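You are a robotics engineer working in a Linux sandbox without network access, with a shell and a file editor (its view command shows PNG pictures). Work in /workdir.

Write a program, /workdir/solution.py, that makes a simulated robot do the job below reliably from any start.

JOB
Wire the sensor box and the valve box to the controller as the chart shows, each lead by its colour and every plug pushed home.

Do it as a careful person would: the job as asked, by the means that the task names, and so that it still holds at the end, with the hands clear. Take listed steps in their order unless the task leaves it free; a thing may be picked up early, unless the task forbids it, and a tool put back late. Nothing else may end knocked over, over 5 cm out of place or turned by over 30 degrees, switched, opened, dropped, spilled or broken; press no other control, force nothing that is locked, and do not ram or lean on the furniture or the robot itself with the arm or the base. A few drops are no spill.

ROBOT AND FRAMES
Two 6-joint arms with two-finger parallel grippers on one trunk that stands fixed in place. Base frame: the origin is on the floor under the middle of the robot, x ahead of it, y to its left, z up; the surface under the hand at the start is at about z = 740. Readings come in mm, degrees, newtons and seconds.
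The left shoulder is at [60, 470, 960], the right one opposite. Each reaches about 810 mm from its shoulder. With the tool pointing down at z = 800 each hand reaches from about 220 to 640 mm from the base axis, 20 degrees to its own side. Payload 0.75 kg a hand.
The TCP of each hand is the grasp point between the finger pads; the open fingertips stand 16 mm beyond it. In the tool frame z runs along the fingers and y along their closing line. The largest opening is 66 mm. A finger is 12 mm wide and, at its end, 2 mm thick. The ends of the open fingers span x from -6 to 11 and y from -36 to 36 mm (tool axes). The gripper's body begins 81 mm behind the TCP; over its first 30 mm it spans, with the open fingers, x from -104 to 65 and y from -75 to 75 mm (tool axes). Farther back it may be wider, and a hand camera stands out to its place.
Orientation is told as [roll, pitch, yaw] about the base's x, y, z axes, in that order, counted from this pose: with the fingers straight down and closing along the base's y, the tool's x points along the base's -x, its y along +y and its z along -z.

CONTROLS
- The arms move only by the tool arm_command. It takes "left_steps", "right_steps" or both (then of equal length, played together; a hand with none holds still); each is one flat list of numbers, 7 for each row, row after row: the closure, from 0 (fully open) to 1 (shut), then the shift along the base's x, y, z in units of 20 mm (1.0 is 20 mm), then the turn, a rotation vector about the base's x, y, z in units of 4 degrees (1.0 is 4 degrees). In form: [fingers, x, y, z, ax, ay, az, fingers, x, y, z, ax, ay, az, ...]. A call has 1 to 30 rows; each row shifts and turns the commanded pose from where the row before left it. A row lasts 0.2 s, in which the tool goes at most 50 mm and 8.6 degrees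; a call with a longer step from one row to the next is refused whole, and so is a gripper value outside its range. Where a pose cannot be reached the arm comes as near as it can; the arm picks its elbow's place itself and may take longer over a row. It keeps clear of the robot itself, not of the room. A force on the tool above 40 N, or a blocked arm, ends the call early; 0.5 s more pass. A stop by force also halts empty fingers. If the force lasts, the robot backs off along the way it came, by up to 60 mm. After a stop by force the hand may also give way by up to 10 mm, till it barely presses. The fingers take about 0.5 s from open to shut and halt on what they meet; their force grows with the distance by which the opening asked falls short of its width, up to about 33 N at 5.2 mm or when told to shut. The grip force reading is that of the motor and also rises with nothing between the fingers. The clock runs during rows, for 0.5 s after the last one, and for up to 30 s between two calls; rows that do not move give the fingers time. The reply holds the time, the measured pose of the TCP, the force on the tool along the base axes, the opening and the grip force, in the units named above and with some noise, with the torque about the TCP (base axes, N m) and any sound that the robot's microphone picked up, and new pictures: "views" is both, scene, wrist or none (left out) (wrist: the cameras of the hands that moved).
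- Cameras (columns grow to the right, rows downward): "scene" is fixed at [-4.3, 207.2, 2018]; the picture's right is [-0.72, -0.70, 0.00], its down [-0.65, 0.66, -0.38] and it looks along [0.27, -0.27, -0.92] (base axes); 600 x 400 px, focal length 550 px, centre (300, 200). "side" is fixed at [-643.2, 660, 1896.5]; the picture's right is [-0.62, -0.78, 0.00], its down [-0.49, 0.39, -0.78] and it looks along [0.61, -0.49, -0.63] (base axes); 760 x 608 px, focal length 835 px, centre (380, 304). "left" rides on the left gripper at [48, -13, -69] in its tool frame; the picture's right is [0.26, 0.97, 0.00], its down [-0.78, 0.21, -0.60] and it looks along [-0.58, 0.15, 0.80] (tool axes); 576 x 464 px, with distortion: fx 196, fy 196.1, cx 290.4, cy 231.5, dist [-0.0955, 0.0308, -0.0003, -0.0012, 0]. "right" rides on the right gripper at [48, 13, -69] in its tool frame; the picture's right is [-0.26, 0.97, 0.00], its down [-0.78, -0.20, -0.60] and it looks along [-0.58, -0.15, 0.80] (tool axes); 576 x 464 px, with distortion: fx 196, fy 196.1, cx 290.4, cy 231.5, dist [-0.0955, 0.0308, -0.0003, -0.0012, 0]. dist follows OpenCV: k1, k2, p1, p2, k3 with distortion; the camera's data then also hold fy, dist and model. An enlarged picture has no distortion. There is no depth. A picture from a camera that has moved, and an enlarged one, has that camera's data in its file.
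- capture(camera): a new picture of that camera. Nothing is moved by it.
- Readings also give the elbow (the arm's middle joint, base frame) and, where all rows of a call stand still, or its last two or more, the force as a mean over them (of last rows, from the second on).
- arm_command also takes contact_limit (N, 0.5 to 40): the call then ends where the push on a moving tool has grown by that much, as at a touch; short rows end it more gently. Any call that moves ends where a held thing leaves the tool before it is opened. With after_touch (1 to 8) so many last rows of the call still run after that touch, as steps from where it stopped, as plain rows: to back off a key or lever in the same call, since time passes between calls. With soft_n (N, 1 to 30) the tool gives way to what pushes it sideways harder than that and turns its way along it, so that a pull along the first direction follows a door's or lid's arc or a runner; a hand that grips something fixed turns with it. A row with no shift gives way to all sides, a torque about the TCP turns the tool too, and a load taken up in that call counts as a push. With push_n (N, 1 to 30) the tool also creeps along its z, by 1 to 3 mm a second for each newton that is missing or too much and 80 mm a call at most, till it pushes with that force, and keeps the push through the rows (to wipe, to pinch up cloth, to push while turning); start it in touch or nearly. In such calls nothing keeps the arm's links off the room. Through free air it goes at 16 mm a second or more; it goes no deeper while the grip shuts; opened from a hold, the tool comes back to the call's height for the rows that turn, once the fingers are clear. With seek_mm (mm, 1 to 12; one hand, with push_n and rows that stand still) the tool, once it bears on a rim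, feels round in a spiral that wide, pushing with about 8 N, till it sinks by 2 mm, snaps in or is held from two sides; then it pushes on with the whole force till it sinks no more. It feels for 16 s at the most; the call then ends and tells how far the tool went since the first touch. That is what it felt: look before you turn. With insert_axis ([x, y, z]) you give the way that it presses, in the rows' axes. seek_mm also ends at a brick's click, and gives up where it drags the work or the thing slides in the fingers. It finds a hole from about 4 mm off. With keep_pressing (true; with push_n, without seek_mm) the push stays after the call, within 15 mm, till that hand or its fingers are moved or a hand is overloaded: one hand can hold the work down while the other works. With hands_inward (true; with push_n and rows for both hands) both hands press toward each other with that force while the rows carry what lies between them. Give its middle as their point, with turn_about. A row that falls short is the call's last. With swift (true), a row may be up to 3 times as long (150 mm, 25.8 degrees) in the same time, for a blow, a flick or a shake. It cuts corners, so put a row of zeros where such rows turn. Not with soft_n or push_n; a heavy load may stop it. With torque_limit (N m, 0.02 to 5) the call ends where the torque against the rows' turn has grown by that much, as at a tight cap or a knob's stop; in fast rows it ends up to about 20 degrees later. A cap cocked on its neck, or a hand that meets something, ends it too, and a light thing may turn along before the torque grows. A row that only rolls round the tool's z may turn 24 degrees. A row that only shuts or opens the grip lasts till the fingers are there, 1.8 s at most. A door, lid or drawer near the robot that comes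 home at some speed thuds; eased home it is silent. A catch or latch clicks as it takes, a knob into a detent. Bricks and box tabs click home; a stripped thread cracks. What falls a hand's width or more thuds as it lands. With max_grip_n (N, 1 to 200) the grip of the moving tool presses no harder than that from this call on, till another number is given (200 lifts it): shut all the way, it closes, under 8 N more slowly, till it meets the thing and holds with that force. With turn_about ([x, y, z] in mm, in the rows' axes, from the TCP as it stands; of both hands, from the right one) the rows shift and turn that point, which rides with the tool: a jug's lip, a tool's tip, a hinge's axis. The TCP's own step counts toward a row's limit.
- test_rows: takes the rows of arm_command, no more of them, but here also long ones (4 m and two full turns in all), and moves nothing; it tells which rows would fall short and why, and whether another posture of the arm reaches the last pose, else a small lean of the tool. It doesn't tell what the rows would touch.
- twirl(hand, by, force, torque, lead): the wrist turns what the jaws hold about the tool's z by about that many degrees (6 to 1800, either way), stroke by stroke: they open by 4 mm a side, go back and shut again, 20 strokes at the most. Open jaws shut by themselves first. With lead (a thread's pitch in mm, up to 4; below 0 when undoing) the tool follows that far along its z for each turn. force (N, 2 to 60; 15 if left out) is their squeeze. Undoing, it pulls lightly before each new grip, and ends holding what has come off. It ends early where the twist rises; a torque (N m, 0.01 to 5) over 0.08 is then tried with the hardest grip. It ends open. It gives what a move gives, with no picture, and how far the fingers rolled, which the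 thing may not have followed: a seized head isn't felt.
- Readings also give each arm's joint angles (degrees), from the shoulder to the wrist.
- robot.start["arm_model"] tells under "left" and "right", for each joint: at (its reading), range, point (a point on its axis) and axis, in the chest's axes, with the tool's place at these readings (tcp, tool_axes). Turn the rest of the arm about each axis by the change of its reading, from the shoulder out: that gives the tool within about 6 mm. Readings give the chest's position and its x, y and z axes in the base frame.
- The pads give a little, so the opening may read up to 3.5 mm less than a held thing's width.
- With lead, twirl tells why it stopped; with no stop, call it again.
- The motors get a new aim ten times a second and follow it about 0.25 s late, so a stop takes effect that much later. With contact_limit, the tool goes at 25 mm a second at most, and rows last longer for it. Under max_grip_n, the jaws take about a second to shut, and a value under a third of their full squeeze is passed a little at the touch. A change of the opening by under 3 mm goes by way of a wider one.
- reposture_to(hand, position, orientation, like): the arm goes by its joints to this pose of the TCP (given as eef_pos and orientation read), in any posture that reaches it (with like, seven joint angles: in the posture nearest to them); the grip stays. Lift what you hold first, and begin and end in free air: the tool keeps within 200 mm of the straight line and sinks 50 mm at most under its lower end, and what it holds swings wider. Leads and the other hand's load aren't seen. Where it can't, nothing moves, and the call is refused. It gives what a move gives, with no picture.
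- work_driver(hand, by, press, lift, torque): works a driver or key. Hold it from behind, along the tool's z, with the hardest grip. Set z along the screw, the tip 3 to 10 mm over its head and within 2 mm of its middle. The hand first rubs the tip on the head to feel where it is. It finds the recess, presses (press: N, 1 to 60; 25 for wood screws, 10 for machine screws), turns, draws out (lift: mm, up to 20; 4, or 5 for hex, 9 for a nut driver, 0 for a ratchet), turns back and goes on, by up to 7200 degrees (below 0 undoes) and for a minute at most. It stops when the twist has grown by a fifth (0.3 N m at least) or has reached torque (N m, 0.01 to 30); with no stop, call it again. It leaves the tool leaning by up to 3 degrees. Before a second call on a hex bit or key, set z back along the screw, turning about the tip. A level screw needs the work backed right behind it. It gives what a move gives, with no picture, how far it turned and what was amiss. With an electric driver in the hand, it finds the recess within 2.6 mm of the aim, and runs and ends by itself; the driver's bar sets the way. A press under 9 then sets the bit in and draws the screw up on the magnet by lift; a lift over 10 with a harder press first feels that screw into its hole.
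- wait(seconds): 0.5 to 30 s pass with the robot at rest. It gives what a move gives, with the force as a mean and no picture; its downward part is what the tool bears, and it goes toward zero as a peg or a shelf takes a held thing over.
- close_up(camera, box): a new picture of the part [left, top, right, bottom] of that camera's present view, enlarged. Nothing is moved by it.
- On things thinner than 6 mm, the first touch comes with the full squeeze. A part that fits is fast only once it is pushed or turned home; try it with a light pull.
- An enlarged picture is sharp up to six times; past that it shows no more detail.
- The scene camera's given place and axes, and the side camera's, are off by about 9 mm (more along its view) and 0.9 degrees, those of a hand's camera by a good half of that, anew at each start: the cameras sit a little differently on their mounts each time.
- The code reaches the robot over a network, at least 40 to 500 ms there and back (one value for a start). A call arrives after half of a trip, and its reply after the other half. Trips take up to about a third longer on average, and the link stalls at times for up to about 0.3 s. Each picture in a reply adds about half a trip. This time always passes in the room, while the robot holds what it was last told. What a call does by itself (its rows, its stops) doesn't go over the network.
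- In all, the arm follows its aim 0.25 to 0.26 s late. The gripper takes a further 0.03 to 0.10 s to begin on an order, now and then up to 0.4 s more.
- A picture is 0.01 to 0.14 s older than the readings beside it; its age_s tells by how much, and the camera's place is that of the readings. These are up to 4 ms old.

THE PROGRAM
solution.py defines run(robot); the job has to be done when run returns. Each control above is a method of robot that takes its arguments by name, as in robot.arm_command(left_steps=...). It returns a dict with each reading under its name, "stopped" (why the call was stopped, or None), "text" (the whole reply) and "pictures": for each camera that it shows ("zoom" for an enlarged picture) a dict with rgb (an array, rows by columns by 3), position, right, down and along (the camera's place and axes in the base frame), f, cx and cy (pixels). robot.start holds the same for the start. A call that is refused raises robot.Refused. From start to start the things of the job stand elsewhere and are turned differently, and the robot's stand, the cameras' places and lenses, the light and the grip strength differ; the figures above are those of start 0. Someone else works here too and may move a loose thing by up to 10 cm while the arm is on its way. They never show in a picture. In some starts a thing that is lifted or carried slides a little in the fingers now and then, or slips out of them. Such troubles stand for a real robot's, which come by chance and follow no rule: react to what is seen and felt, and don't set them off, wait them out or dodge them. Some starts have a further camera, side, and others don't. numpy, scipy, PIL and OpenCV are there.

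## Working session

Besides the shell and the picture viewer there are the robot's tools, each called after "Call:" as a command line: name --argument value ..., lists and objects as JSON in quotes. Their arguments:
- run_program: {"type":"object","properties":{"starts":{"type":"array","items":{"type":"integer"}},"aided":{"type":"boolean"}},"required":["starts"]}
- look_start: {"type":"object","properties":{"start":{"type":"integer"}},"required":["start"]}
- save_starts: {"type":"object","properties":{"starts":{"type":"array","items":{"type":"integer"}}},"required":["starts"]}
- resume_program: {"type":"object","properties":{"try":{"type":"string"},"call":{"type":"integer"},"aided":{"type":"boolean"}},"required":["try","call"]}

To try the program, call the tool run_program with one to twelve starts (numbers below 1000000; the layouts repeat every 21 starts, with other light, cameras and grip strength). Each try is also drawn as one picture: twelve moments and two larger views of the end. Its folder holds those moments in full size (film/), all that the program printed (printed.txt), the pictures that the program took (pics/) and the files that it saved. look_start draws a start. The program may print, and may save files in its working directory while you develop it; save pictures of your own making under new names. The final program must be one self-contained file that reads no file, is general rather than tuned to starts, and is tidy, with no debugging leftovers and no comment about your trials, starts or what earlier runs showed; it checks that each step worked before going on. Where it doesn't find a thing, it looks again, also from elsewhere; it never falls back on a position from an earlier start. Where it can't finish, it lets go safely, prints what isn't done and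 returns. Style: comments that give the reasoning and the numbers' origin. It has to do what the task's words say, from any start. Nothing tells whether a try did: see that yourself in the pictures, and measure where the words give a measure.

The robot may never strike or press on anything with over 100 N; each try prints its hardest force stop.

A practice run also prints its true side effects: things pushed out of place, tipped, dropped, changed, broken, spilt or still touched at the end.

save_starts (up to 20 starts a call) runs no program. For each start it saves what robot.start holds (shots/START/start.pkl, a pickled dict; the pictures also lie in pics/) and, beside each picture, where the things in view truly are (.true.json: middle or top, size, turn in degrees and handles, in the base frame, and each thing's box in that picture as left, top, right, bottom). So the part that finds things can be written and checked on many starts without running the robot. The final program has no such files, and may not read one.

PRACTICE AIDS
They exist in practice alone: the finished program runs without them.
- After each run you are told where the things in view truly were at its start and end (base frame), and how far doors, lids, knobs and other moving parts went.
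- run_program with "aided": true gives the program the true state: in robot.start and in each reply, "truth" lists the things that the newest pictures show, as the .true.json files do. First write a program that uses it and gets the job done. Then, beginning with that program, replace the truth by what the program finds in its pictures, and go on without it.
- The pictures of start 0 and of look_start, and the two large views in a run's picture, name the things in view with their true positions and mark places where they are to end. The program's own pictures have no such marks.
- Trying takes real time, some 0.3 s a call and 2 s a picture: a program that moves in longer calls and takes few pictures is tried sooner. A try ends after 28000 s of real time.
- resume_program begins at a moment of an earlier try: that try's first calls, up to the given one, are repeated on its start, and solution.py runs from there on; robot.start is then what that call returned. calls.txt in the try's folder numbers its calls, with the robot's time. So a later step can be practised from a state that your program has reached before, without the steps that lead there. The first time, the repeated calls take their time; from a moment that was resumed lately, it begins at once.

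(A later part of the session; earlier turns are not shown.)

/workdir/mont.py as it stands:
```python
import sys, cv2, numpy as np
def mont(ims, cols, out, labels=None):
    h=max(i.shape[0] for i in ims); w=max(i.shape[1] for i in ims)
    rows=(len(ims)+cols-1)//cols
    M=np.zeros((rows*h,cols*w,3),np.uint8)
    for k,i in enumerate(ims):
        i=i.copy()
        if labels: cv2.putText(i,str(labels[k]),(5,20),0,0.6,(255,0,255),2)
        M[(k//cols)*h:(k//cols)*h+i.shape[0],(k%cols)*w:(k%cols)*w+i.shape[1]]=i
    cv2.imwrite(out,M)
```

```bash
cd /workdir; cat > solution.py <<'E'
import numpy as np, pickle, json, time
from scipy.spatial.transform import Rotation as Rot
R0=np.diag([-1.,1,-1])
def pose(r,h):
    return np.array(r[h+'_eef_pos']), Rot.from_euler('xyz',r[h+'_orientation'],degrees=True).as_matrix()@R0
def run(robot):
    r=robot.start
    print(json.dumps(r.get('truth')))
    cmd={h:pose(r,h) for h in ('left','right')}
    log=[]
    def go(h,p,e,g=0,views=None,extra=0):
        R=Rot.from_euler('xyz',e,degrees=True).as_matrix()@R0
        p0,Ra=cmd[h]
        d=np.array(p)-p0; w=Rot.from_matrix(R@Ra.T).as_rotvec(degrees=True)
        n=int(max(1,np.ceil(np.linalg.norm(d)/25),np.ceil(np.linalg.norm(w)/6)))
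        rows=([g]+list(d/n/20)+list(w/n/4))*n+[g,0,0,0,0,0,0]*extra
        kw={h+'_steps':rows}
        if views: kw['views']=views
        r=robot.arm_command(**kw)
        cmd[h]=(np.array(p,float),R)
        print('GO',h,p,e,'->',r['time_s'],r[h+'_eef_pos'],r[h+'_orientation'],r[h+'_wrist_force'],r[h+'_gripper_width'],r[h+'_joint angles'],r['stopped'])
        log.append(r)
        return r
    def zoom(c,b):
        r=robot.close_up(camera=c,box=b); log.append(r); print({k:v for k,v in r['pictures']['zoom'].items() if k!='rgb'},r['pictures']['zoom']['rgb'].shape,list(r.keys()), r.get('time_s'))
        return r
    r=go('right',[300,-400,1000],[0,0,0])
    print(r['text'])
    r=go('left',[380,60,880],[0,-30,0],views='wrist')
    print(r['text'])
    zoom('left',[0,0,576,464])
    zoom('left',[144,0,432,232])
    r=go('left',[420,60,800],[0,0,0],views='wrist')
    zoom('left',[144,60,432,292])
    r=go('left',[470,60,790],[0,0,10],g=0.8,views='wrist',extra=3)
    zoom('left',[194,100,386,255])
    r=go('left',[400,0,800],[0,0,6],g=0.3,views='wrist',extra=3)
    zoom('left',[194,100,386,255])
    r=go('left',[380,-100,900],[0,-40,0],views='wrist')
    zoom('left',[144,60,432,292])
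    r=go('left',[300,300,1000],[0,0,0])
    r=robot.capture(camera='scene'); log.append(r); print(r['text'])
    r=robot.capture(camera='side'); log.append(r)
    zoom('side',[170,120,420,320])
    zoom('side',[170,240,420,440])
    pickle.dump(log,open('explore.pkl','wb'))
E
```

```text
(no output)
```

Call:
run_program --starts '[0]' --aided true

```text
start 0: the program ran to its end; ended at 18 s after 17 calls; force stops 0; side effects: none; picture: runs/003_start0/film.png
truly, at the start (base frame, mm): red lab lead middle [243.0, 91.0, 742.0]; red lab plug middle [314.0, 173.0, 746.0], turned -57.0 degrees; red lab plug middle [346.0, 123.0, 746.0], turned -57.0 degrees; yellow lab lead middle [316.0, -41.0, 743.0]; yellow lab plug middle [416.0, 1.0, 746.0], turned -84.0 degrees; yellow lab plug middle [422.0, -59.0, 746.0], turned -82.0 degrees; green lab lead middle [299.0, -137.0, 744.0]; green lab plug middle [401.0, -96.0, 746.0], turned -80.0 degrees; green lab plug middle [405.0, -153.0, 746.0], turned -85.0 degrees; blue lab lead middle [312.0, -319.0, 743.0]; blue lab plug middle [414.0, -284.0, 746.0], turned -88.0 degrees; blue lab plug middle [417.0, -344.0, 746.0], turned -88.0 degrees; wiring chart middle [731.0, -139.0, 873.0], turned -79.0 degrees
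truly, at the end (base frame, mm): red lab lead middle [243.0, 91.0, 742.0]; red lab plug middle [314.0, 173.0, 746.0], turned -57.0 degrees; red lab plug middle [346.0, 123.0, 746.0], turned -57.0 degrees; yellow lab lead middle [316.0, -41.0, 743.0]; yellow lab plug middle [416.0, 1.0, 746.0], turned -84.0 degrees; yellow lab plug middle [422.0, -59.0, 746.0], turned -82.0 degrees; green lab lead middle [299.0, -137.0, 744.0]; green lab plug middle [401.0, -96.0, 746.0], turned -80.0 degrees; green lab plug middle [405.0, -153.0, 746.0], turned -85.0 degrees; blue lab lead middle [312.0, -319.0, 743.0]; blue lab plug middle [414.0, -284.0, 746.0], turned -88.0 degrees; blue lab plug middle [417.0, -344.0, 746.0], turned -88.0 degrees; pressure gauge middle [370.0, 555.0, 765.0], turned -90.0 degrees; orange t-shirt middle [439.0, -723.0, 764.0], its own corners (two of the hem, then the upper outer ends) [[371.0, -734.0, 741.0], [396.0, -732.0, 742.0], [472.0, -769.0, 741.0], [364.0, -614.0, 741.0]], the middle of its top edge [485.0, -674.0, 742.0], 21% lying open
 0.1509, -0.8021]), 'f': 362.5, 'cx': 291.3, 'cy': 342.6, 'age_s': 0.088} (461, 576, 3) ['stopped', 'text', '1.85 times; it has an f, cx and cy of its own', 'truth', 'pictures'] None
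GO left [470, 60, 790] [0, 0, 10] -> 8.1 [464.3, 61.4, 788.7] [0.0, 0.1, 9.6] [-5.5, 4.9, 0.9] 13.0 [45.3, 58.1, 0.0, 47.4, 0.1, 74.7, 54.8] None
{'position': array([420.2,  40.3, 857.8]), 'right': array([-4.135e-01,  9.105e-01,  7.000e-04]), 'down': array([0.7315, 0.3318, 0.5956]), 'along': array([ 0.5421,  0.2468, -0.8032]), 'f': 553.0, 'cx': 288.2, 'cy': 392.7, 'age_s': 0.096} (461, 576, 3) ['stopped', 'text', '2.82 times; it has an f, cx and cy of its own', 'truth', 'pictures'] None
GO left [400, 0, 800] [0, 0, 6] -> 10.4 [396.1, 4.0, 791.6] [0.7, 0.2, 6.1] [-1.7, 2.9, 0.1] 46.1 [54.3, 58.3, 0.0, 46.2, -0.1, 76.2, 60.4] None
{'position': array([351. , -15. , 861.1]), 'right': array([-0.3576,  0.9338,  0.0125]), 'down': array([0.7522, 0.28  , 0.5964]), 'along': array([ 0.5534,  0.2226, -0.8026]), 'f': 553.0, 'cx': 288.2, 'cy': 392.7, 'age_s': 0.086} (461, 576, 3) ['stopped', 'text', '2.82 times; it has an f, cx and cy of its own', 'truth', 'pictures'] None
GO left [380, -100, 900] [0, -40, 0] -> 13.0 [380.2, -95.1, 890.7] [0.1, -37.6, -0.4] [-1.4, 4.1, 0.5] 66.0 [70.7, 67.7, 0.0, 16.5, -35.4, 83.0, 70.7] None
{'position': array([ 300.6, -108. ,  916.4]), 'right': array([-0.1982,  0.9679, -0.1545]), 'down': array([0.251 , 0.2026, 0.9466]), 'along': array([ 0.9475,  0.1489, -0.283 ]), 'f': 362.5, 'cx': 291.3, 'cy': 342.6, 'age_s': 0.085} (461, 576, 3) ['stopped', 'text', '1.85 times; it has an f, cx and cy of its own', 'truth', 'pictures'] None
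GO left [300, 300, 1000] [0, 0, 0] -> 17.4 [299.7, 304.6, 1000.0] [-0.2, 1.8, 0.4] [2.1, -1.8, 0.4] 66.0 [33.8, -10.6, 0.0, 113.3, 1.2, 78.6, 33.9] None
taken
{'position': array([-643.2,  660. , 1896.5]), 'right': array([-0.6238, -0.7816,  0.    ]), 'down': array([-0.4896,  0.3908, -0.7794]), 'along': array([ 0.6092, -0.4862, -0.6265]), 'f': 2539.1, 'cx': 638.4, 'cy': 559.4, 'age_s': 0.089} (608, 760, 3) ['stopped', 'text', '3.04 times; it has an f, cx and cy of its own', 'truth', 'pictures'] None
{'position': array([-643.2,  660. , 1896.5]), 'right': array([-0.6238, -0.7816,  0.    ]), 'down': array([-0.4896,  0.3908, -0.7794]), 'along': array([ 0.6092, -0.4862, -0.6265]), 'f': 2539.1, 'cx': 638.4, 'cy': 194.6, 'age_s': 0.087} (608, 760, 3) ['stopped', 'text', '3.04 times; it has an f, cx and cy of its own', 'truth', 'pictures'] None
```

```bash
cd /workdir; ls -R runs/003_start0 | head -70; cut -c1-400 runs/003_start0/printed.txt | head -60; cat runs/003_start0/calls.txt | cut -c1-150
```

```text
runs/003_start0:
calls.txt
explore.pkl
film
film.png
pics
printed.txt
solution.py

runs/003_start0/film:
00_0s.png
01_0s.png
02_6s.png
03_6s.png
04_6s.png
05_13s.png
06_13s.png
07_17s.png
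08_17s.png
09_17s.png
10_18s.png
11_18s.png

runs/003_start0/pics:
000_left.json
000_left.png
000_right.json
000_right.png
000_scene.json
000_scene.png
000_side.json
000_side.png
002_left.json
002_left.png
003_zoom.json
003_zoom.png
004_zoom.json
004_zoom.png
005_left.json
005_left.png
007_zoom.json
007_zoom.png
008_left.json
008_left.png
009_zoom.json
009_zoom.png
010_left.json
010_left.png
011_zoom.json
011_zoom.png
012_left.json
012_left.png
014_zoom.json
014_zoom.png
016_scene.json
016_scene.png
017_side.json
017_side.png
018_zoom.json
018_zoom.png
019_zoom.json
019_zoom.png
[{"name": "red lab lead", "centre": [243.0, 91.0, 742.0], "corners": [[324.0, 109.0, 746.0], [291.0, 159.0, 746.0], [185.0, 93.0, 738.0], [221.0, 36.0, 741.0]], "top_z": 746.0}, {"name": "red lab plug", "centre": [314.0, 173.0, 746.0], "size": [12.0, 12.0, 57.0], "yaw": -57.0, "tilt": 90, "foot_top_z": [740.0, 752.0]}, {"name": "red lab plug", "centre": [346.0, 123.0, 746.0], "size": [12.0, 12.0, 
GO right [300, -400, 1000] [0, 0, 0] -> 1.9 [302.2, -397.4, 1002.8] [0.3, 0.0, 0.0] [2.1, 1.1, 0.7] 66.0 [16.5, -19.0, 0.0, 120.6, 0.3, 78.3, 16.3] None
time_s: 1.9
left_eef_pos: [339.9, 97.6, 974.4]
left_orientation: [1.2, 0.6, -0.2]
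left_wrist_force: [0.7, -1.0, 1.1]
left_wrist_torque: [-0.02, 0.03, 0.02]
left_gripper_width: 66.2
left_grasp_force: 0.1
left_joint angles: [53.1, 23.2, 0.0, 74.1, -0.2, 84.0, 52.9]
left_elbow: [164.8, 333.0, 1214.1]
right_eef_pos: [302.2, -397.4, 1002.8]
right_orientation: [0.3, 0.0, 0.0]
right_wrist_force: [2.1, 1.1, 0.7]
right_wrist_torque: [-0.03, 0.01, -0.04]
right_gripper_width: 66.0
right_grasp_force: 0.1
right_joint angles: [16.5, -19.0, 0.0, 120.6, 0.3, 78.3, 16.3]
right_elbow: [19.7, -481.6, 1260.9]
right joints allow a turn about the tool's z of: [160.0, -190.0]
chest position: [0.0, 0.0, 960.0]
chest axes: [[1.0, 0.0, 0.0], [0.0, 1.0, 0.0], [0.0, 0.0, 1.0]]
GO left [380, 60, 880] [0, -30, 0] -> 3.7 [381.7, 63.0, 884.7] [-0.7, -30.1, 0.5] [1.1, -0.4, 1.4] 66.2 [61.3, 28.5, 0.0, 88.8, -33.6, 51.9, 80.2] None
time_s: 3.7
left_eef_pos: [381.7, 63.0, 884.7]
left_orientation: [-0.7, -30.1, 0.5]
left_wrist_force: [1.1, -0.4, 1.4]
left_wrist_torque: [0.06, 0.01, 0.0]
left_gripper_width: 66.2
left_grasp_force: 0.0
left_joint angles: [61.3, 28.5, 0.0, 88.8, -33.6, 51.9, 80.2]
left_elbow: [151.7, 301.0, 1196.2]
right_eef_pos: [301.7, -397.6, 1002.6]
right_orientation: [0.3, 0.1, 0.0]
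right_wrist_force: [2.8, 0.9, 1.2]
right_wrist_torque: [-0.03, 0.04, 0.0]
right_gripper_width: 66.0
right_grasp_force: 0.1
right_joint angles: [16.4, -19.1, 0.0, 120.8, 0.4, 78.3, 16.3]
right_elbow: [19.7, -481.6, 1260.9]
left joints allow a turn about the tool's z of: [250.0, -90.0]
chest position: [0.0, 0.0, 960.0]
chest axes: [[1.0, 0.0, 0.0], [0.0, 1.0, 0.0], [0.0, 0.0, 1.0]]
{'position': array([306.3,  50. , 920.4]), 'right': array([-0.2214,  0.965 , -0.1403]), 'down': array([0.3675, 0.2158, 0.9047]), 'along': array([ 0.9032,  0.1487, -0.4025]), 'f': 180.4, 'cx': 288.5, 'cy': 229.5, 'age_s': 0.102} (461, 576, 3) ['stopped', 'text', '0.92 times; it has an f, cx and cy of its own', 'truth', 'pictures'] None
{'position': array([306.3,  50. , 920.1]), 'right': array([-0.2209,  0.9652, -0.1397]), 'down': array([0.3676, 0.215 , 0.9048]), 'along': array([ 0.9033,  0.1485, -0.4024]), 'f': 361.1, 'cx': 291.7, 'cy': 459.6, 'age_s': 0.099} (461, 576, 3) ['stopped', 'text', '1.84 times; it has an f, cx and cy of its own', 'truth', 'pictures'] None
GO left [420, 60, 800] [0, 0, 0] -> 5.9 [415.3, 64.6, 800.2] [-0.1, -0.3, -0.1] [-3.9, 4.1, -0.2] 66.2 [48.8, 47.8, 0.0, 65.3, -0.1, 66.8, 48.8] None
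{'position': array([367.7,  50.9, 870.1]), 'right': array([-0.2559,  0.9667, -0.0026]), 'down': array([0.775 , 0.2066, 0.5972]), 'along': array([ 0.5778,  0.1509, -0.8021]), 'f': 362.5, 'cx': 291.3, 'cy': 342.6, 'age_s': 0.088} (461, 576, 3) ['stopped', 'text', '1.85 times; it has an f, cx and cy of its own', 'truth', 'pictures'] None
GO left [470, 60, 790] [0, 0, 10] -> 8.1 [464.3, 61.4, 788.7] [0.0, 0.1, 9.6] [-5.5, 4.9, 0.9] 13.0 [45.3, 58.1, 0.0, 47.4, 0.1, 74.7, 54.8] None
{'position': array([420.2,  40.3, 857.8]), 'right': array([-4.135e-01,  9.105e-01,  7.000e-04]), 'down': array([0.7315, 0.3318, 0.5956]), 'along': array([ 0.5421,  0.2468, -0.8032]), 'f': 553.0, 'cx': 288.2, 'cy': 392.7, 'age_s': 0.096} (461, 576, 3) ['stopped', 'text', '2.82 times; it has an f, cx and cy of its own', 'truth', 'pictures'] None
GO left [400, 0, 800] [0, 0, 6] -> 10.4 [396.1, 4.0, 791.6] [0.7, 0.2, 6.1] [-1.7, 2.9, 0.1] 46.1 [54.3, 58.3, 0.0, 46.2, -0.1, 76.2, 60.4] None
{'position': array([351. , -15. , 861.1]), 'right': array([-0.3576,  0.9338,  0.0125]), 'down': array([0.7522, 0.28  , 0.5964]), 'along': array([ 0.5534,  0.2226, -0.8026]), 'f': 553.0, 'cx': 288.2, 'cy': 392.7, 'age_s': 0.086} (461, 576, 3) ['stopped', 'text', '2.82 times; it has an f, cx and cy of its own', 'truth', 'pictures'] None
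GO left [380, -100, 900] [0, -40, 0] -> 13.0 [380.2, -95.1, 890.7] [0.1, -37.6, -0.4] [-1.4, 4.1, 0.5] 66.0 [70.7, 67.7, 0.0, 16.5, -35.4, 83.0, 70.7] None
{'position': array([ 300.6, -108. ,  916.4]), 'right': array([-0.1982,  0.9679, -0.1545]), 'down': array([0.251 , 0.2026, 0.9466]), 'along': array([ 0.9475,  0.1489, -0.283 ]), 'f': 362.5, 'cx': 291.3, 'cy': 342.6, 'age_s': 0.085} (461, 576, 3) ['stopped', 'text', '1.85 times; it has an f, cx and cy of its own', 'truth', 'pictures'] None
GO left [300, 300, 1000] [0, 0, 0] -> 17.4 [299.7, 304.6, 1000.0] [-0.2, 1.8, 0.4] [2.1, -1.8, 0.4] 66.0 [33.8, -10.6, 0.0, 113.3, 1.2, 78.6, 33.9] None
taken
{'position': array([-643.2,  660. , 1896.5]), 'right': array([-0.6238, -0.7816,  0.    ]), 'down': array([-0.4896,  0.3908, -0.7794]), 'along': array([ 0.6092, -0.4862, -0.6265]), 'f': 2539.1, 'cx': 638.4, 'cy': 559.4, 'age_s': 0.089} (608, 760, 3) ['stopped', 'text', '3.04 times; it has an f, cx and cy of its own', 'truth', 'pictures'] None
{'position': array([-643.2,  660. , 1896.5]), 'right': array([-0.6238, -0.7816,  0.    ]), 'down': array([-0.4896,  0.3908, -0.7794]), 'along': array([ 0.6092, -0.4862, -0.6265]), 'f': 2539.1, 'cx': 638.4, 'cy': 194.6, 'age_s': 0.087} (608, 760, 3) ['stopped', 'text', '3.04 times; it has an f, cx and cy of its own', 'truth', 'pictures'] None
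1 1.9 s arm_command
2 3.7 s arm_command
3 3.9 s close_up
4 4.2 s close_up
5 5.9 s arm_command
6 6.1 s close_up
7 8.1 s arm_command
8 8.3 s close_up
9 10.4 s arm_command
10 10.6 s close_up
11 13.0 s arm_command
12 13.2 s close_up
13 17.4 s arm_command
14 17.5 s capture
15 17.7 s capture
16 17.9 s close_up
17 18.2 s close_up
```

```bash
cd /workdir; python3 -c "
from mont import *
n=['002_left','004_zoom','005_left','007_zoom','008_left','009_zoom','010_left','011_zoom','014_zoom']
mont([cv2.imread(f'runs/003_start0/pics/{k}.png') for k in n],3,'v/a.png',n)
n=['018_zoom','019_zoom']
mont([cv2.imread(f'runs/003_start0/pics/{k}.png') for k in n],2,'v/b.png',n)
"
```

```text
(no output)
```

View /workdir/v/a.png

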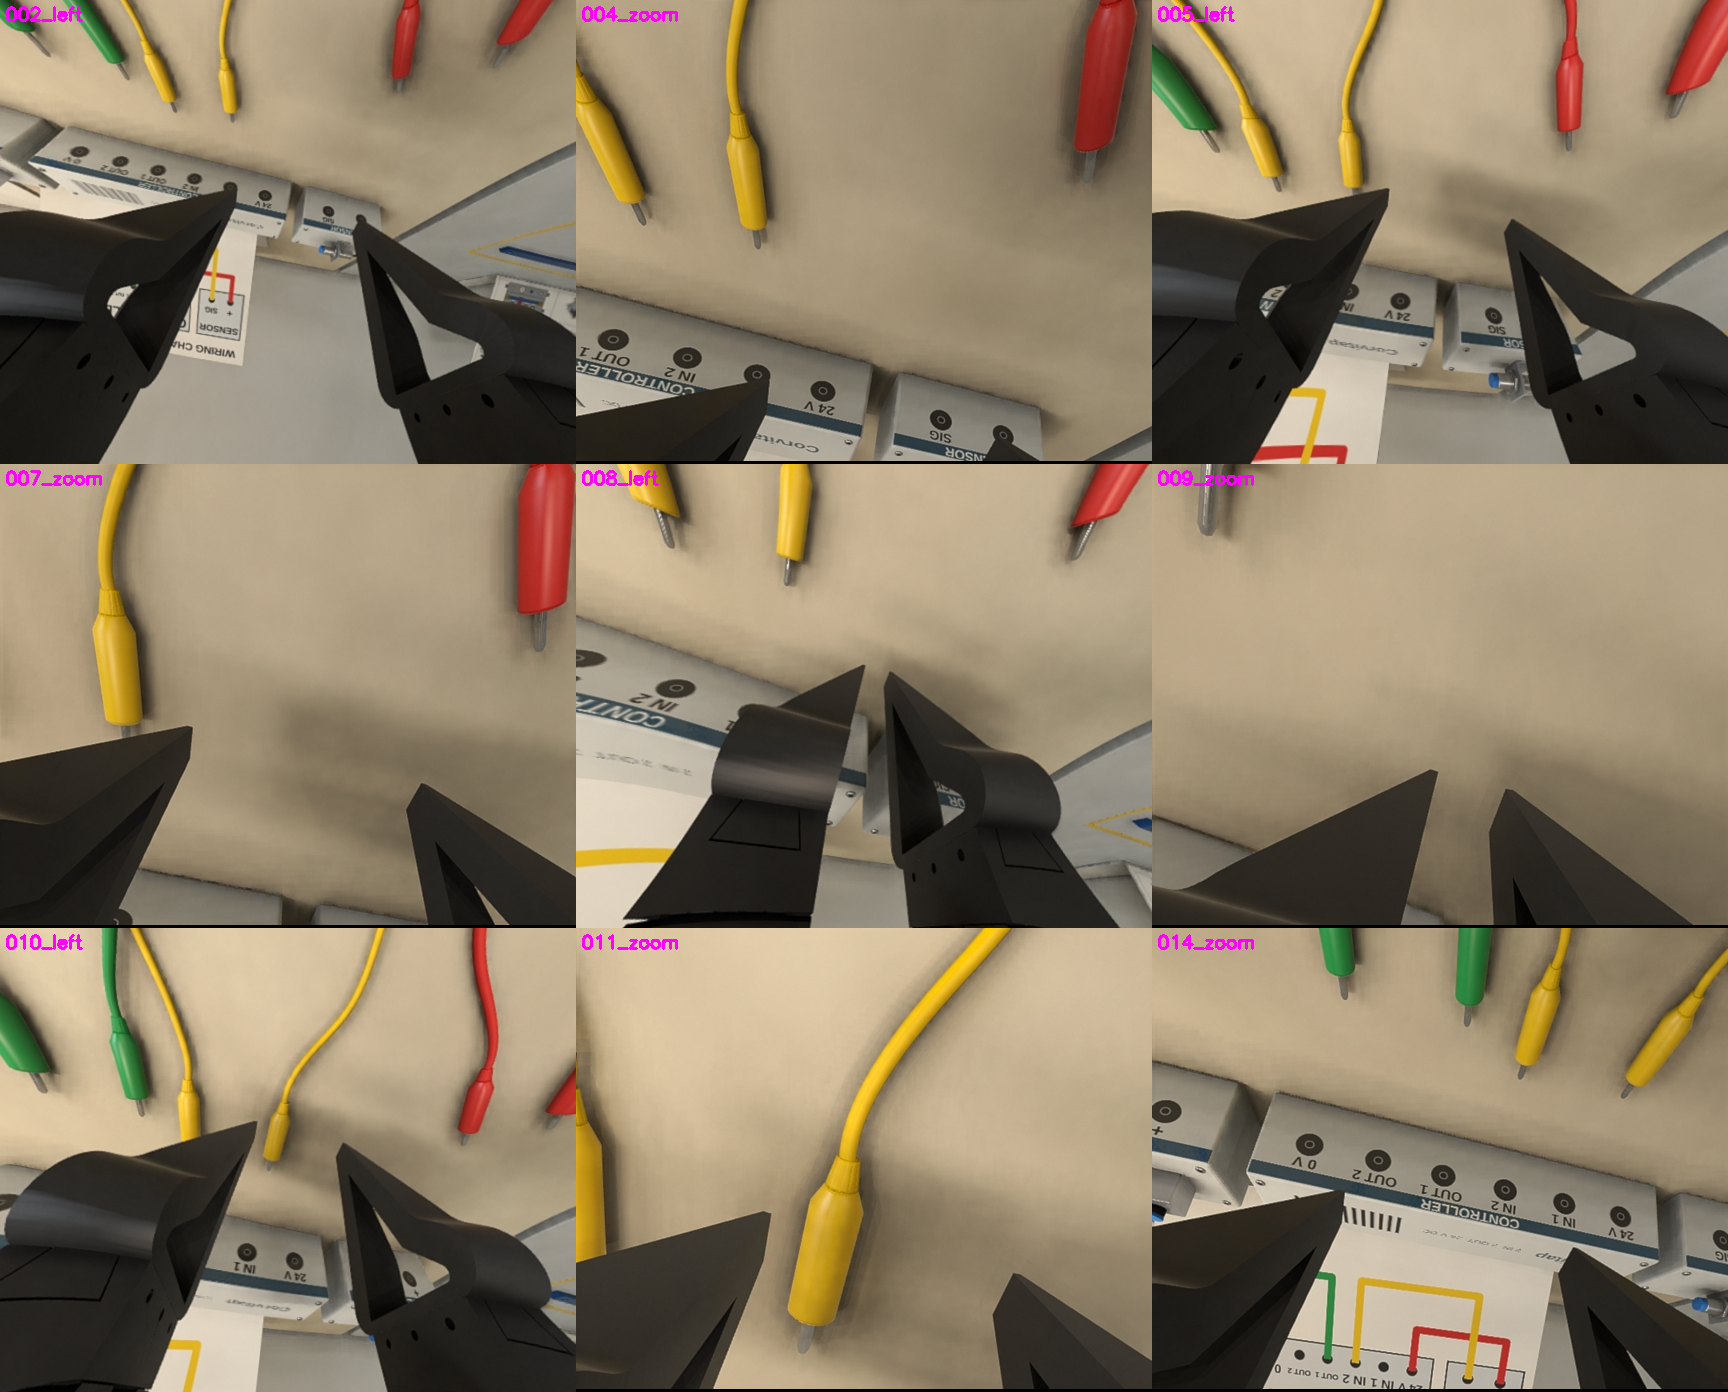

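View /workdir/v/b.png

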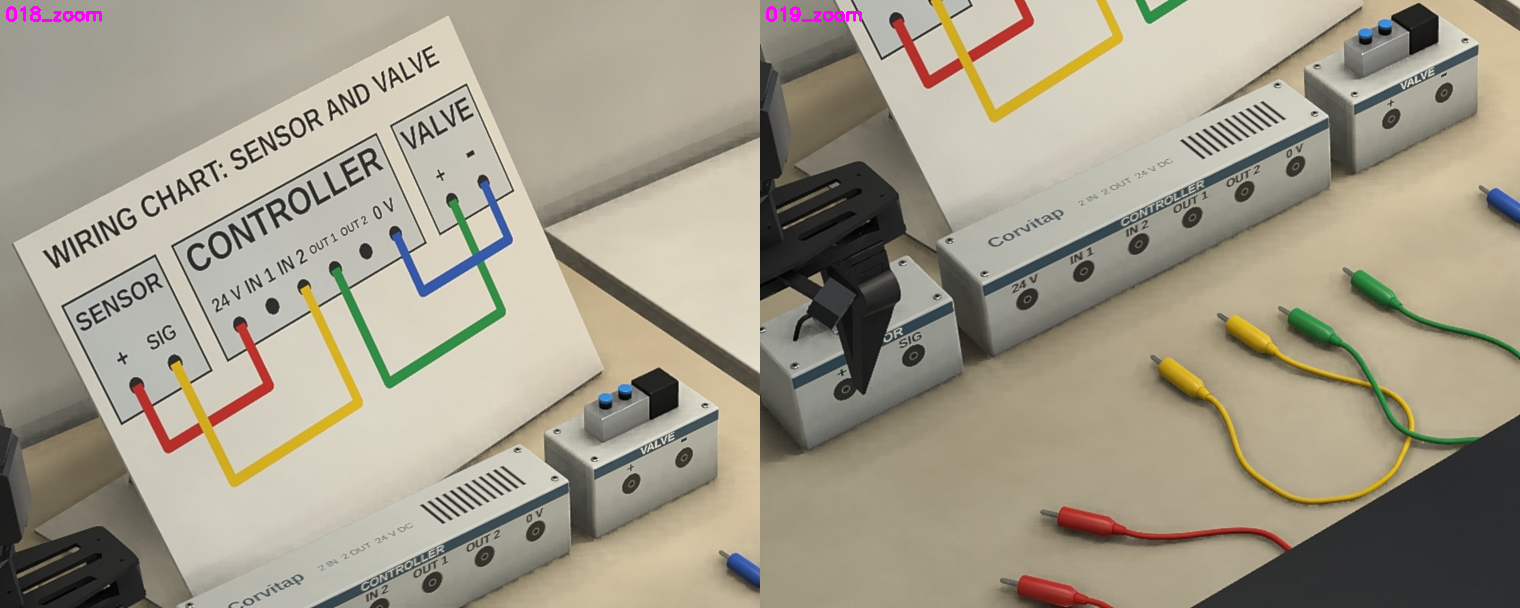

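```bash
cd /workdir; python3 -c "
import pickle,numpy as np
from scipy.spatial.transform import Rotation as Rot
np.set_printoptions(precision=2,suppress=True,linewidth=200)
R0=np.diag([-1.,1,-1])
for i in list(range(0,40,2)):
    d=pickle.load(open(f'shots/{i}/start.pkl','rb'))
    s=str(i)
    for h in ('left','right'):
        p=np.array(d[h+'_eef_pos']);R=Rot.from_euler('xyz',d[h+'_orientation'],degrees=True).as_matrix()@R0
        c=d['pictures'][h]
        s+=' | %s %s %s %s %s %s'%(R.T@(c['position']-p),R.T@c['along'],c['f'],c['cx'],c['rgb'].shape[:2],c.get('dist',[0])[0])
    print(s, list(d['pictures'])[3:])
from mont import *
mont([cv2.imread(f'shots/{i}/pics/000_left.png') for i in [1,2,3,4,5,6,7,8,9,14,16,18]],4,'v/a.png',[1,2,3,4,5,6,7,8,9,14,16,18])
"; python3 -c "
import cv2
a=cv2.imread('/workdir/v/a.png');cv2.imwrite('/workdir/v/a.png',cv2.resize(a,None,fx=.75,fy=.75,interpolation=cv2.INTER_AREA))"
```

```text
0 | [ 46.7  -13.23 -69.3 ] [-0.58  0.15  0.8 ] 196.0 290.4 (464, 576) -0.0955 | [ 47.21  12.74 -70.32] [-0.58 -0.15  0.8 ] 196.0 290.4 (464, 576) -0.0955 ['side']
2 | [ 48.42 -12.88 -69.05] [-0.58  0.15  0.8 ] 196.0 290.4 (464, 576) -0.0955 | [ 48.06  12.28 -70.33] [-0.58 -0.15  0.8 ] 196.0 290.4 (464, 576) -0.0955 ['side']
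4 | [ 48.   -11.56 -69.33] [-0.58  0.15  0.8 ] 196.0 290.4 (464, 576) -0.0955 | [ 48.28  13.2  -70.18] [-0.57 -0.15  0.8 ] 196.0 290.4 (464, 576) -0.0955 ['side']
6 | [ 48.71 -12.08 -69.19] [-0.58  0.15  0.8 ] 196.0 290.4 (464, 576) -0.0955 | [ 48.32  12.42 -70.5 ] [-0.58 -0.15  0.8 ] 196.0 290.4 (464, 576) -0.0955 ['side']
8 | [ 46.84 -12.27 -69.17] [-0.58  0.15  0.8 ] 196.0 290.4 (464, 576) -0.0955 | [ 47.71  13.41 -70.39] [-0.58 -0.15  0.8 ] 196.0 290.4 (464, 576) -0.0955 ['side']
10 | [ 46.95 -12.17 -69.27] [-0.58  0.15  0.8 ] 196.0 290.4 (464, 576) -0.0955 | [ 47.51  13.44 -70.36] [-0.58 -0.15  0.8 ] 196.0 290.4 (464, 576) -0.0955 ['side']
12 | [ 48.33 -13.66 -69.2 ] [-0.58  0.15  0.8 ] 196.0 290.4 (464, 576) -0.0955 | [ 48.1   12.   -70.66] [-0.58 -0.15  0.8 ] 196.0 290.4 (464, 576) -0.0955 ['side']
14 | [ 48.41 -13.42 -69.13] [-0.58  0.15  0.8 ] 196.0 290.4 (464, 576) -0.0955 | [ 47.64  11.8  -70.59] [-0.58 -0.15  0.8 ] 196.0 290.4 (464, 576) -0.0955 ['side']
16 | [ 48.85 -11.9  -69.21] [-0.58  0.15  0.8 ] 196.0 290.4 (464, 576) -0.0955 | [ 48.64  12.34 -70.35] [-0.58 -0.15  0.8 ] 196.0 290.4 (464, 576) -0.0955 ['side']
18 | [ 47.5  -11.73 -69.36] [-0.58  0.15  0.8 ] 196.0 290.4 (464, 576) -0.0955 | [ 48.28  13.34 -70.14] [-0.58 -0.15  0.8 ] 196.0 290.4 (464, 576) -0.0955 ['side']
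20 | [ 47.32 -11.58 -69.04] [-0.58  0.15  0.8 ] 196.0 290.4 (464, 576) -0.0955 | [ 48.09  13.3  -70.78] [-0.58 -0.15  0.8 ] 196.0 290.4 (464, 576) -0.0955 ['side']
22 | [ 47.22 -13.65 -69.4 ] [-0.58  0.15  0.8 ] 196.0 290.4 (464, 576) -0.0955 | [ 46.91  12.43 -70.46] [-0.58 -0.16  0.8 ] 196.0 290.4 (464, 576) -0.0955 ['side']
24 | [ 47.14 -12.02 -69.29] [-0.58  0.15  0.8 ] 196.0 290.4 (464, 576) -0.0955 | [ 47.83  13.36 -70.4 ] [-0.58 -0.15  0.8 ] 196.0 290.4 (464, 576) -0.0955 ['side']
26 | [ 48.26 -13.86 -69.29] [-0.58  0.15  0.8 ] 196.0 290.4 (464, 576) -0.0955 | [ 47.67  11.6  -70.14] [-0.58 -0.15  0.8 ] 196.0 290.4 (464, 576) -0.0955 ['side']
28 | [ 48.75 -12.56 -69.16] [-0.58  0.15  0.8 ] 196.0 290.4 (464, 576) -0.0955 | [ 49.35  12.57 -69.3 ] [-0.58 -0.15  0.8 ] 196.0 290.4 (464, 576) -0.0955 ['side']
30 | [ 47.   -12.79 -69.42] [-0.58  0.15  0.8 ] 196.0 290.4 (464, 576) -0.0955 | [ 46.81  13.01 -70.39] [-0.58 -0.15  0.8 ] 196.0 290.4 (464, 576) -0.0955 ['side']
32 | [ 48.87 -12.94 -69.2 ] [-0.58  0.15  0.8 ] 196.0 290.4 (464, 576) -0.0955 | [ 47.99  12.04 -70.02] [-0.58 -0.15  0.8 ] 196.0 290.4 (464, 576) -0.0955 ['side']
34 | [ 46.54 -12.89 -69.26] [-0.58  0.15  0.8 ] 196.0 290.4 (464, 576) -0.0955 | [ 47.26  12.88 -70.25] [-0.58 -0.15  0.8 ] 196.0 290.4 (464, 576) -0.0955 ['side']
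36 | [ 46.63 -12.99 -69.65] [-0.58  0.15  0.8 ] 196.0 290.4 (464, 576) -0.0955 | [ 46.82  12.88 -70.91] [-0.58 -0.15  0.8 ] 196.0 290.4 (464, 576) -0.0955 ['side']
38 | [ 46.89 -13.35 -69.44] [-0.58  0.15  0.8 ] 196.0 290.4 (464, 576) -0.0955 | [ 46.79  12.86 -70.33] [-0.58 -0.15  0.8 ] 196.0 290.4 (464, 576) -0.0955 ['side']
```

View /workdir/v/a.png

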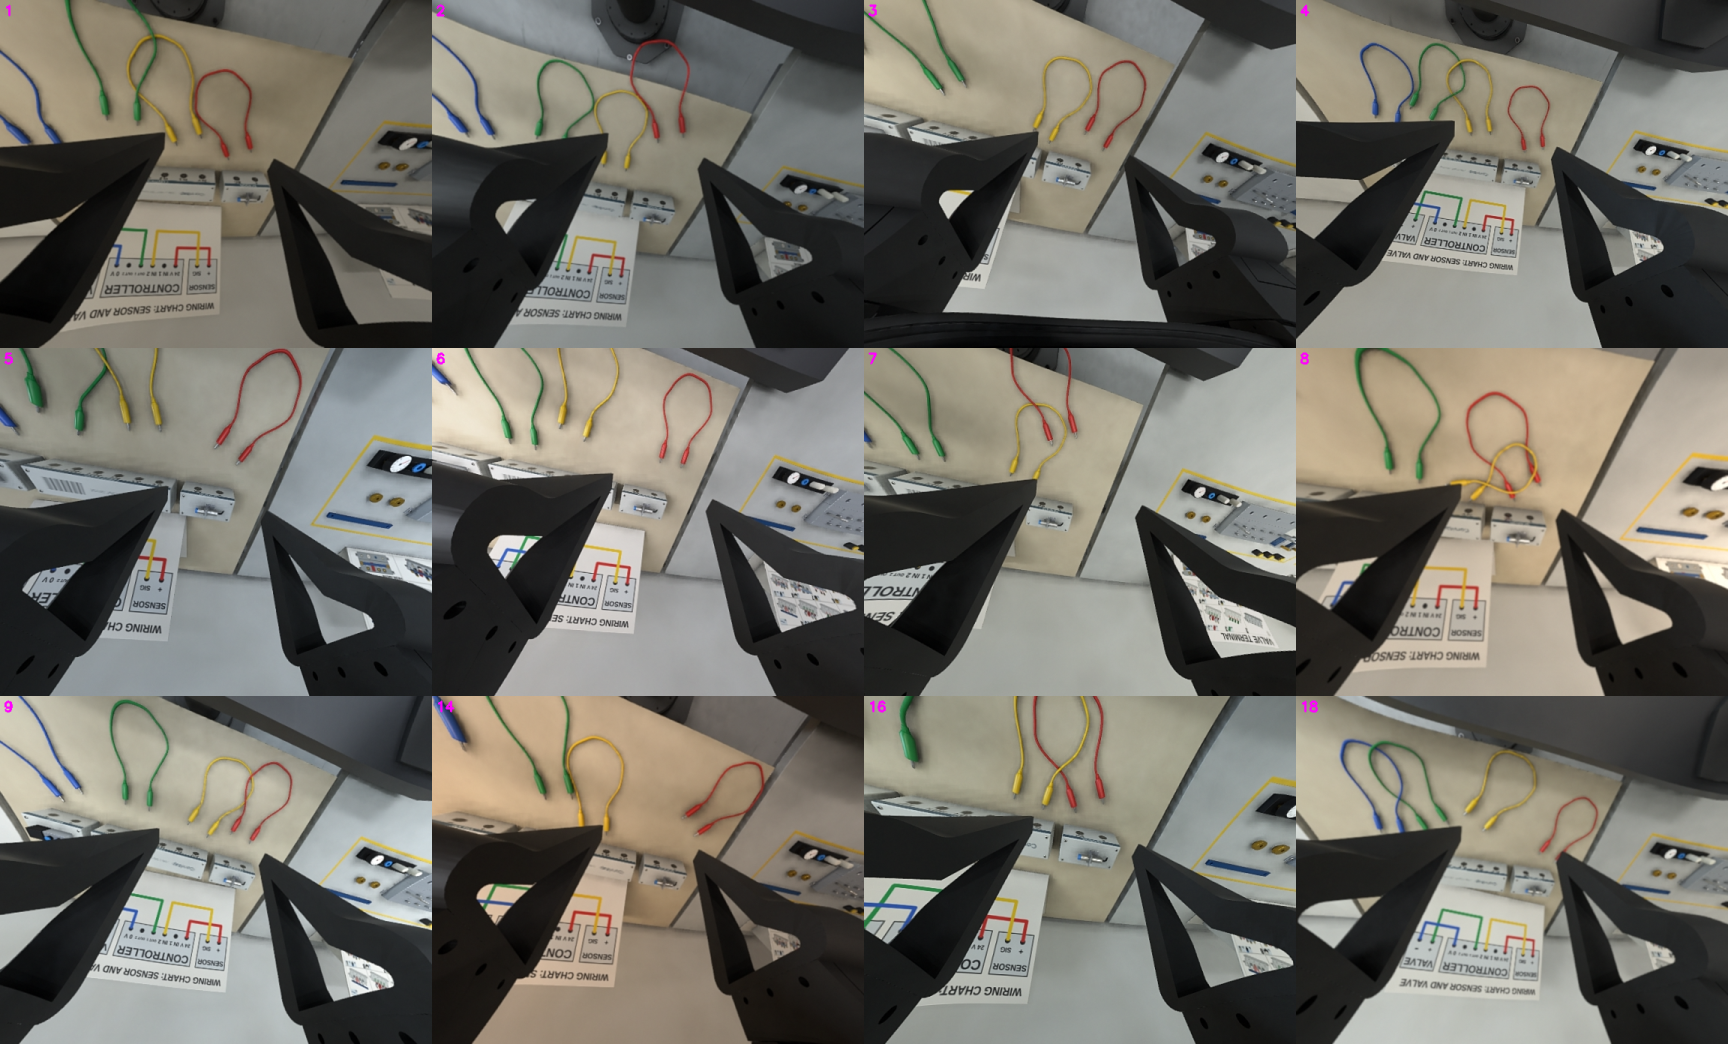

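```bash
cd /workdir
cat > devlib.py <<'E'
import numpy as np, pickle, json, time
from scipy.spatial.transform import Rotation as Rot
R0=np.diag([-1.,1,-1])
def pose(r,h):
    return np.array(r[h+'_eef_pos']), Rot.from_euler('xyz',r[h+'_orientation'],degrees=True).as_matrix()@R0
class Dev:
    def __init__(s,robot):
        s.robot=robot; s.r=robot.start; s.log=[dict(tag='start',r=s.r)]
        s.cmd={h:pose(s.r,h) for h in ('left','right')}
        s.g={'left':0,'right':0}
    def go(s,h,p,e,g=None,views=None,extra=0,tag='',speed=25,**kw):
        if g is not None: s.g[h]=g
        g=s.g[h]
        R=Rot.from_euler('xyz',e,degrees=True).as_matrix()@R0
        p0,Ra=s.cmd[h]
        d=np.array(p)-p0; w=Rot.from_matrix(R@Ra.T).as_rotvec(degrees=True)
        n=int(max(1,np.ceil(np.linalg.norm(d)/speed),np.ceil(np.linalg.norm(w)/6)))
        kw[h+'_steps']=([g]+list(d/n/20)+list(w/n/4))*n+[g,0,0,0,0,0,0]*extra
        if views: kw['views']=views
        r=s.r=s.robot.arm_command(**kw)
        s.cmd[h]=(np.array(p,float),R)
        print('GO',tag,h,np.round(p,1).tolist(),e,'->',r['time_s'],r[h+'_eef_pos'],r[h+'_orientation'],r[h+'_wrist_force'],r[h+'_gripper_width'],r[h+'_grasp_force'],r['stopped'])
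        s.log.append(dict(tag=tag,h=h,cmd=s.cmd[h],r=r))
        return r
    def zoom(s,c,b,tag=''):
        r=s.robot.close_up(camera=c,box=b); s.log.append(dict(tag=tag,h=c,box=b,r=r)); return r
    def save(s,name='log.pkl'):
        pickle.dump(s.log,open(name,'wb'))
E
cat devlib.py > solution.py; cat >> solution.py <<'E'
def run(robot):
    d=Dev(robot)
    for h,sg in (('left',1),('right',-1)):
        tipbox=[200,150,392,305] if h=='left' else [190,150,382,305]
        d.go(h,[300,sg*150,930],[0,-55,0],views='wrist',tag='row')
        d.zoom(h,[0,30,288,262],'row');d.zoom(h,[288,30,576,262],'row')
        d.go(h,[360,sg*100,850],[0,-55,0],views='wrist',tag='row')
        d.zoom(h,[0,30,288,262],'row');d.zoom(h,[288,30,576,262],'row')
        d.go(h,[400,sg*60,820],[0,-40,0],views='wrist',tag='row')
        d.zoom(h,[144,60,432,292],'row')
        d.go(h,[330,sg*150,850],[0,0,0],views='wrist',tag='fing')
        d.zoom(h,tipbox,'fing')
        for g in (0.4,0.8,1.0):
            d.go(h,[330,sg*150,850],[0,0,0],g=g,extra=2,views='wrist',tag='fing')
            d.zoom(h,tipbox,'fing')
        d.go(h,[300,sg*330,950],[0,0,0],g=0)
    d.save()
E
```

```text
(no output)
```

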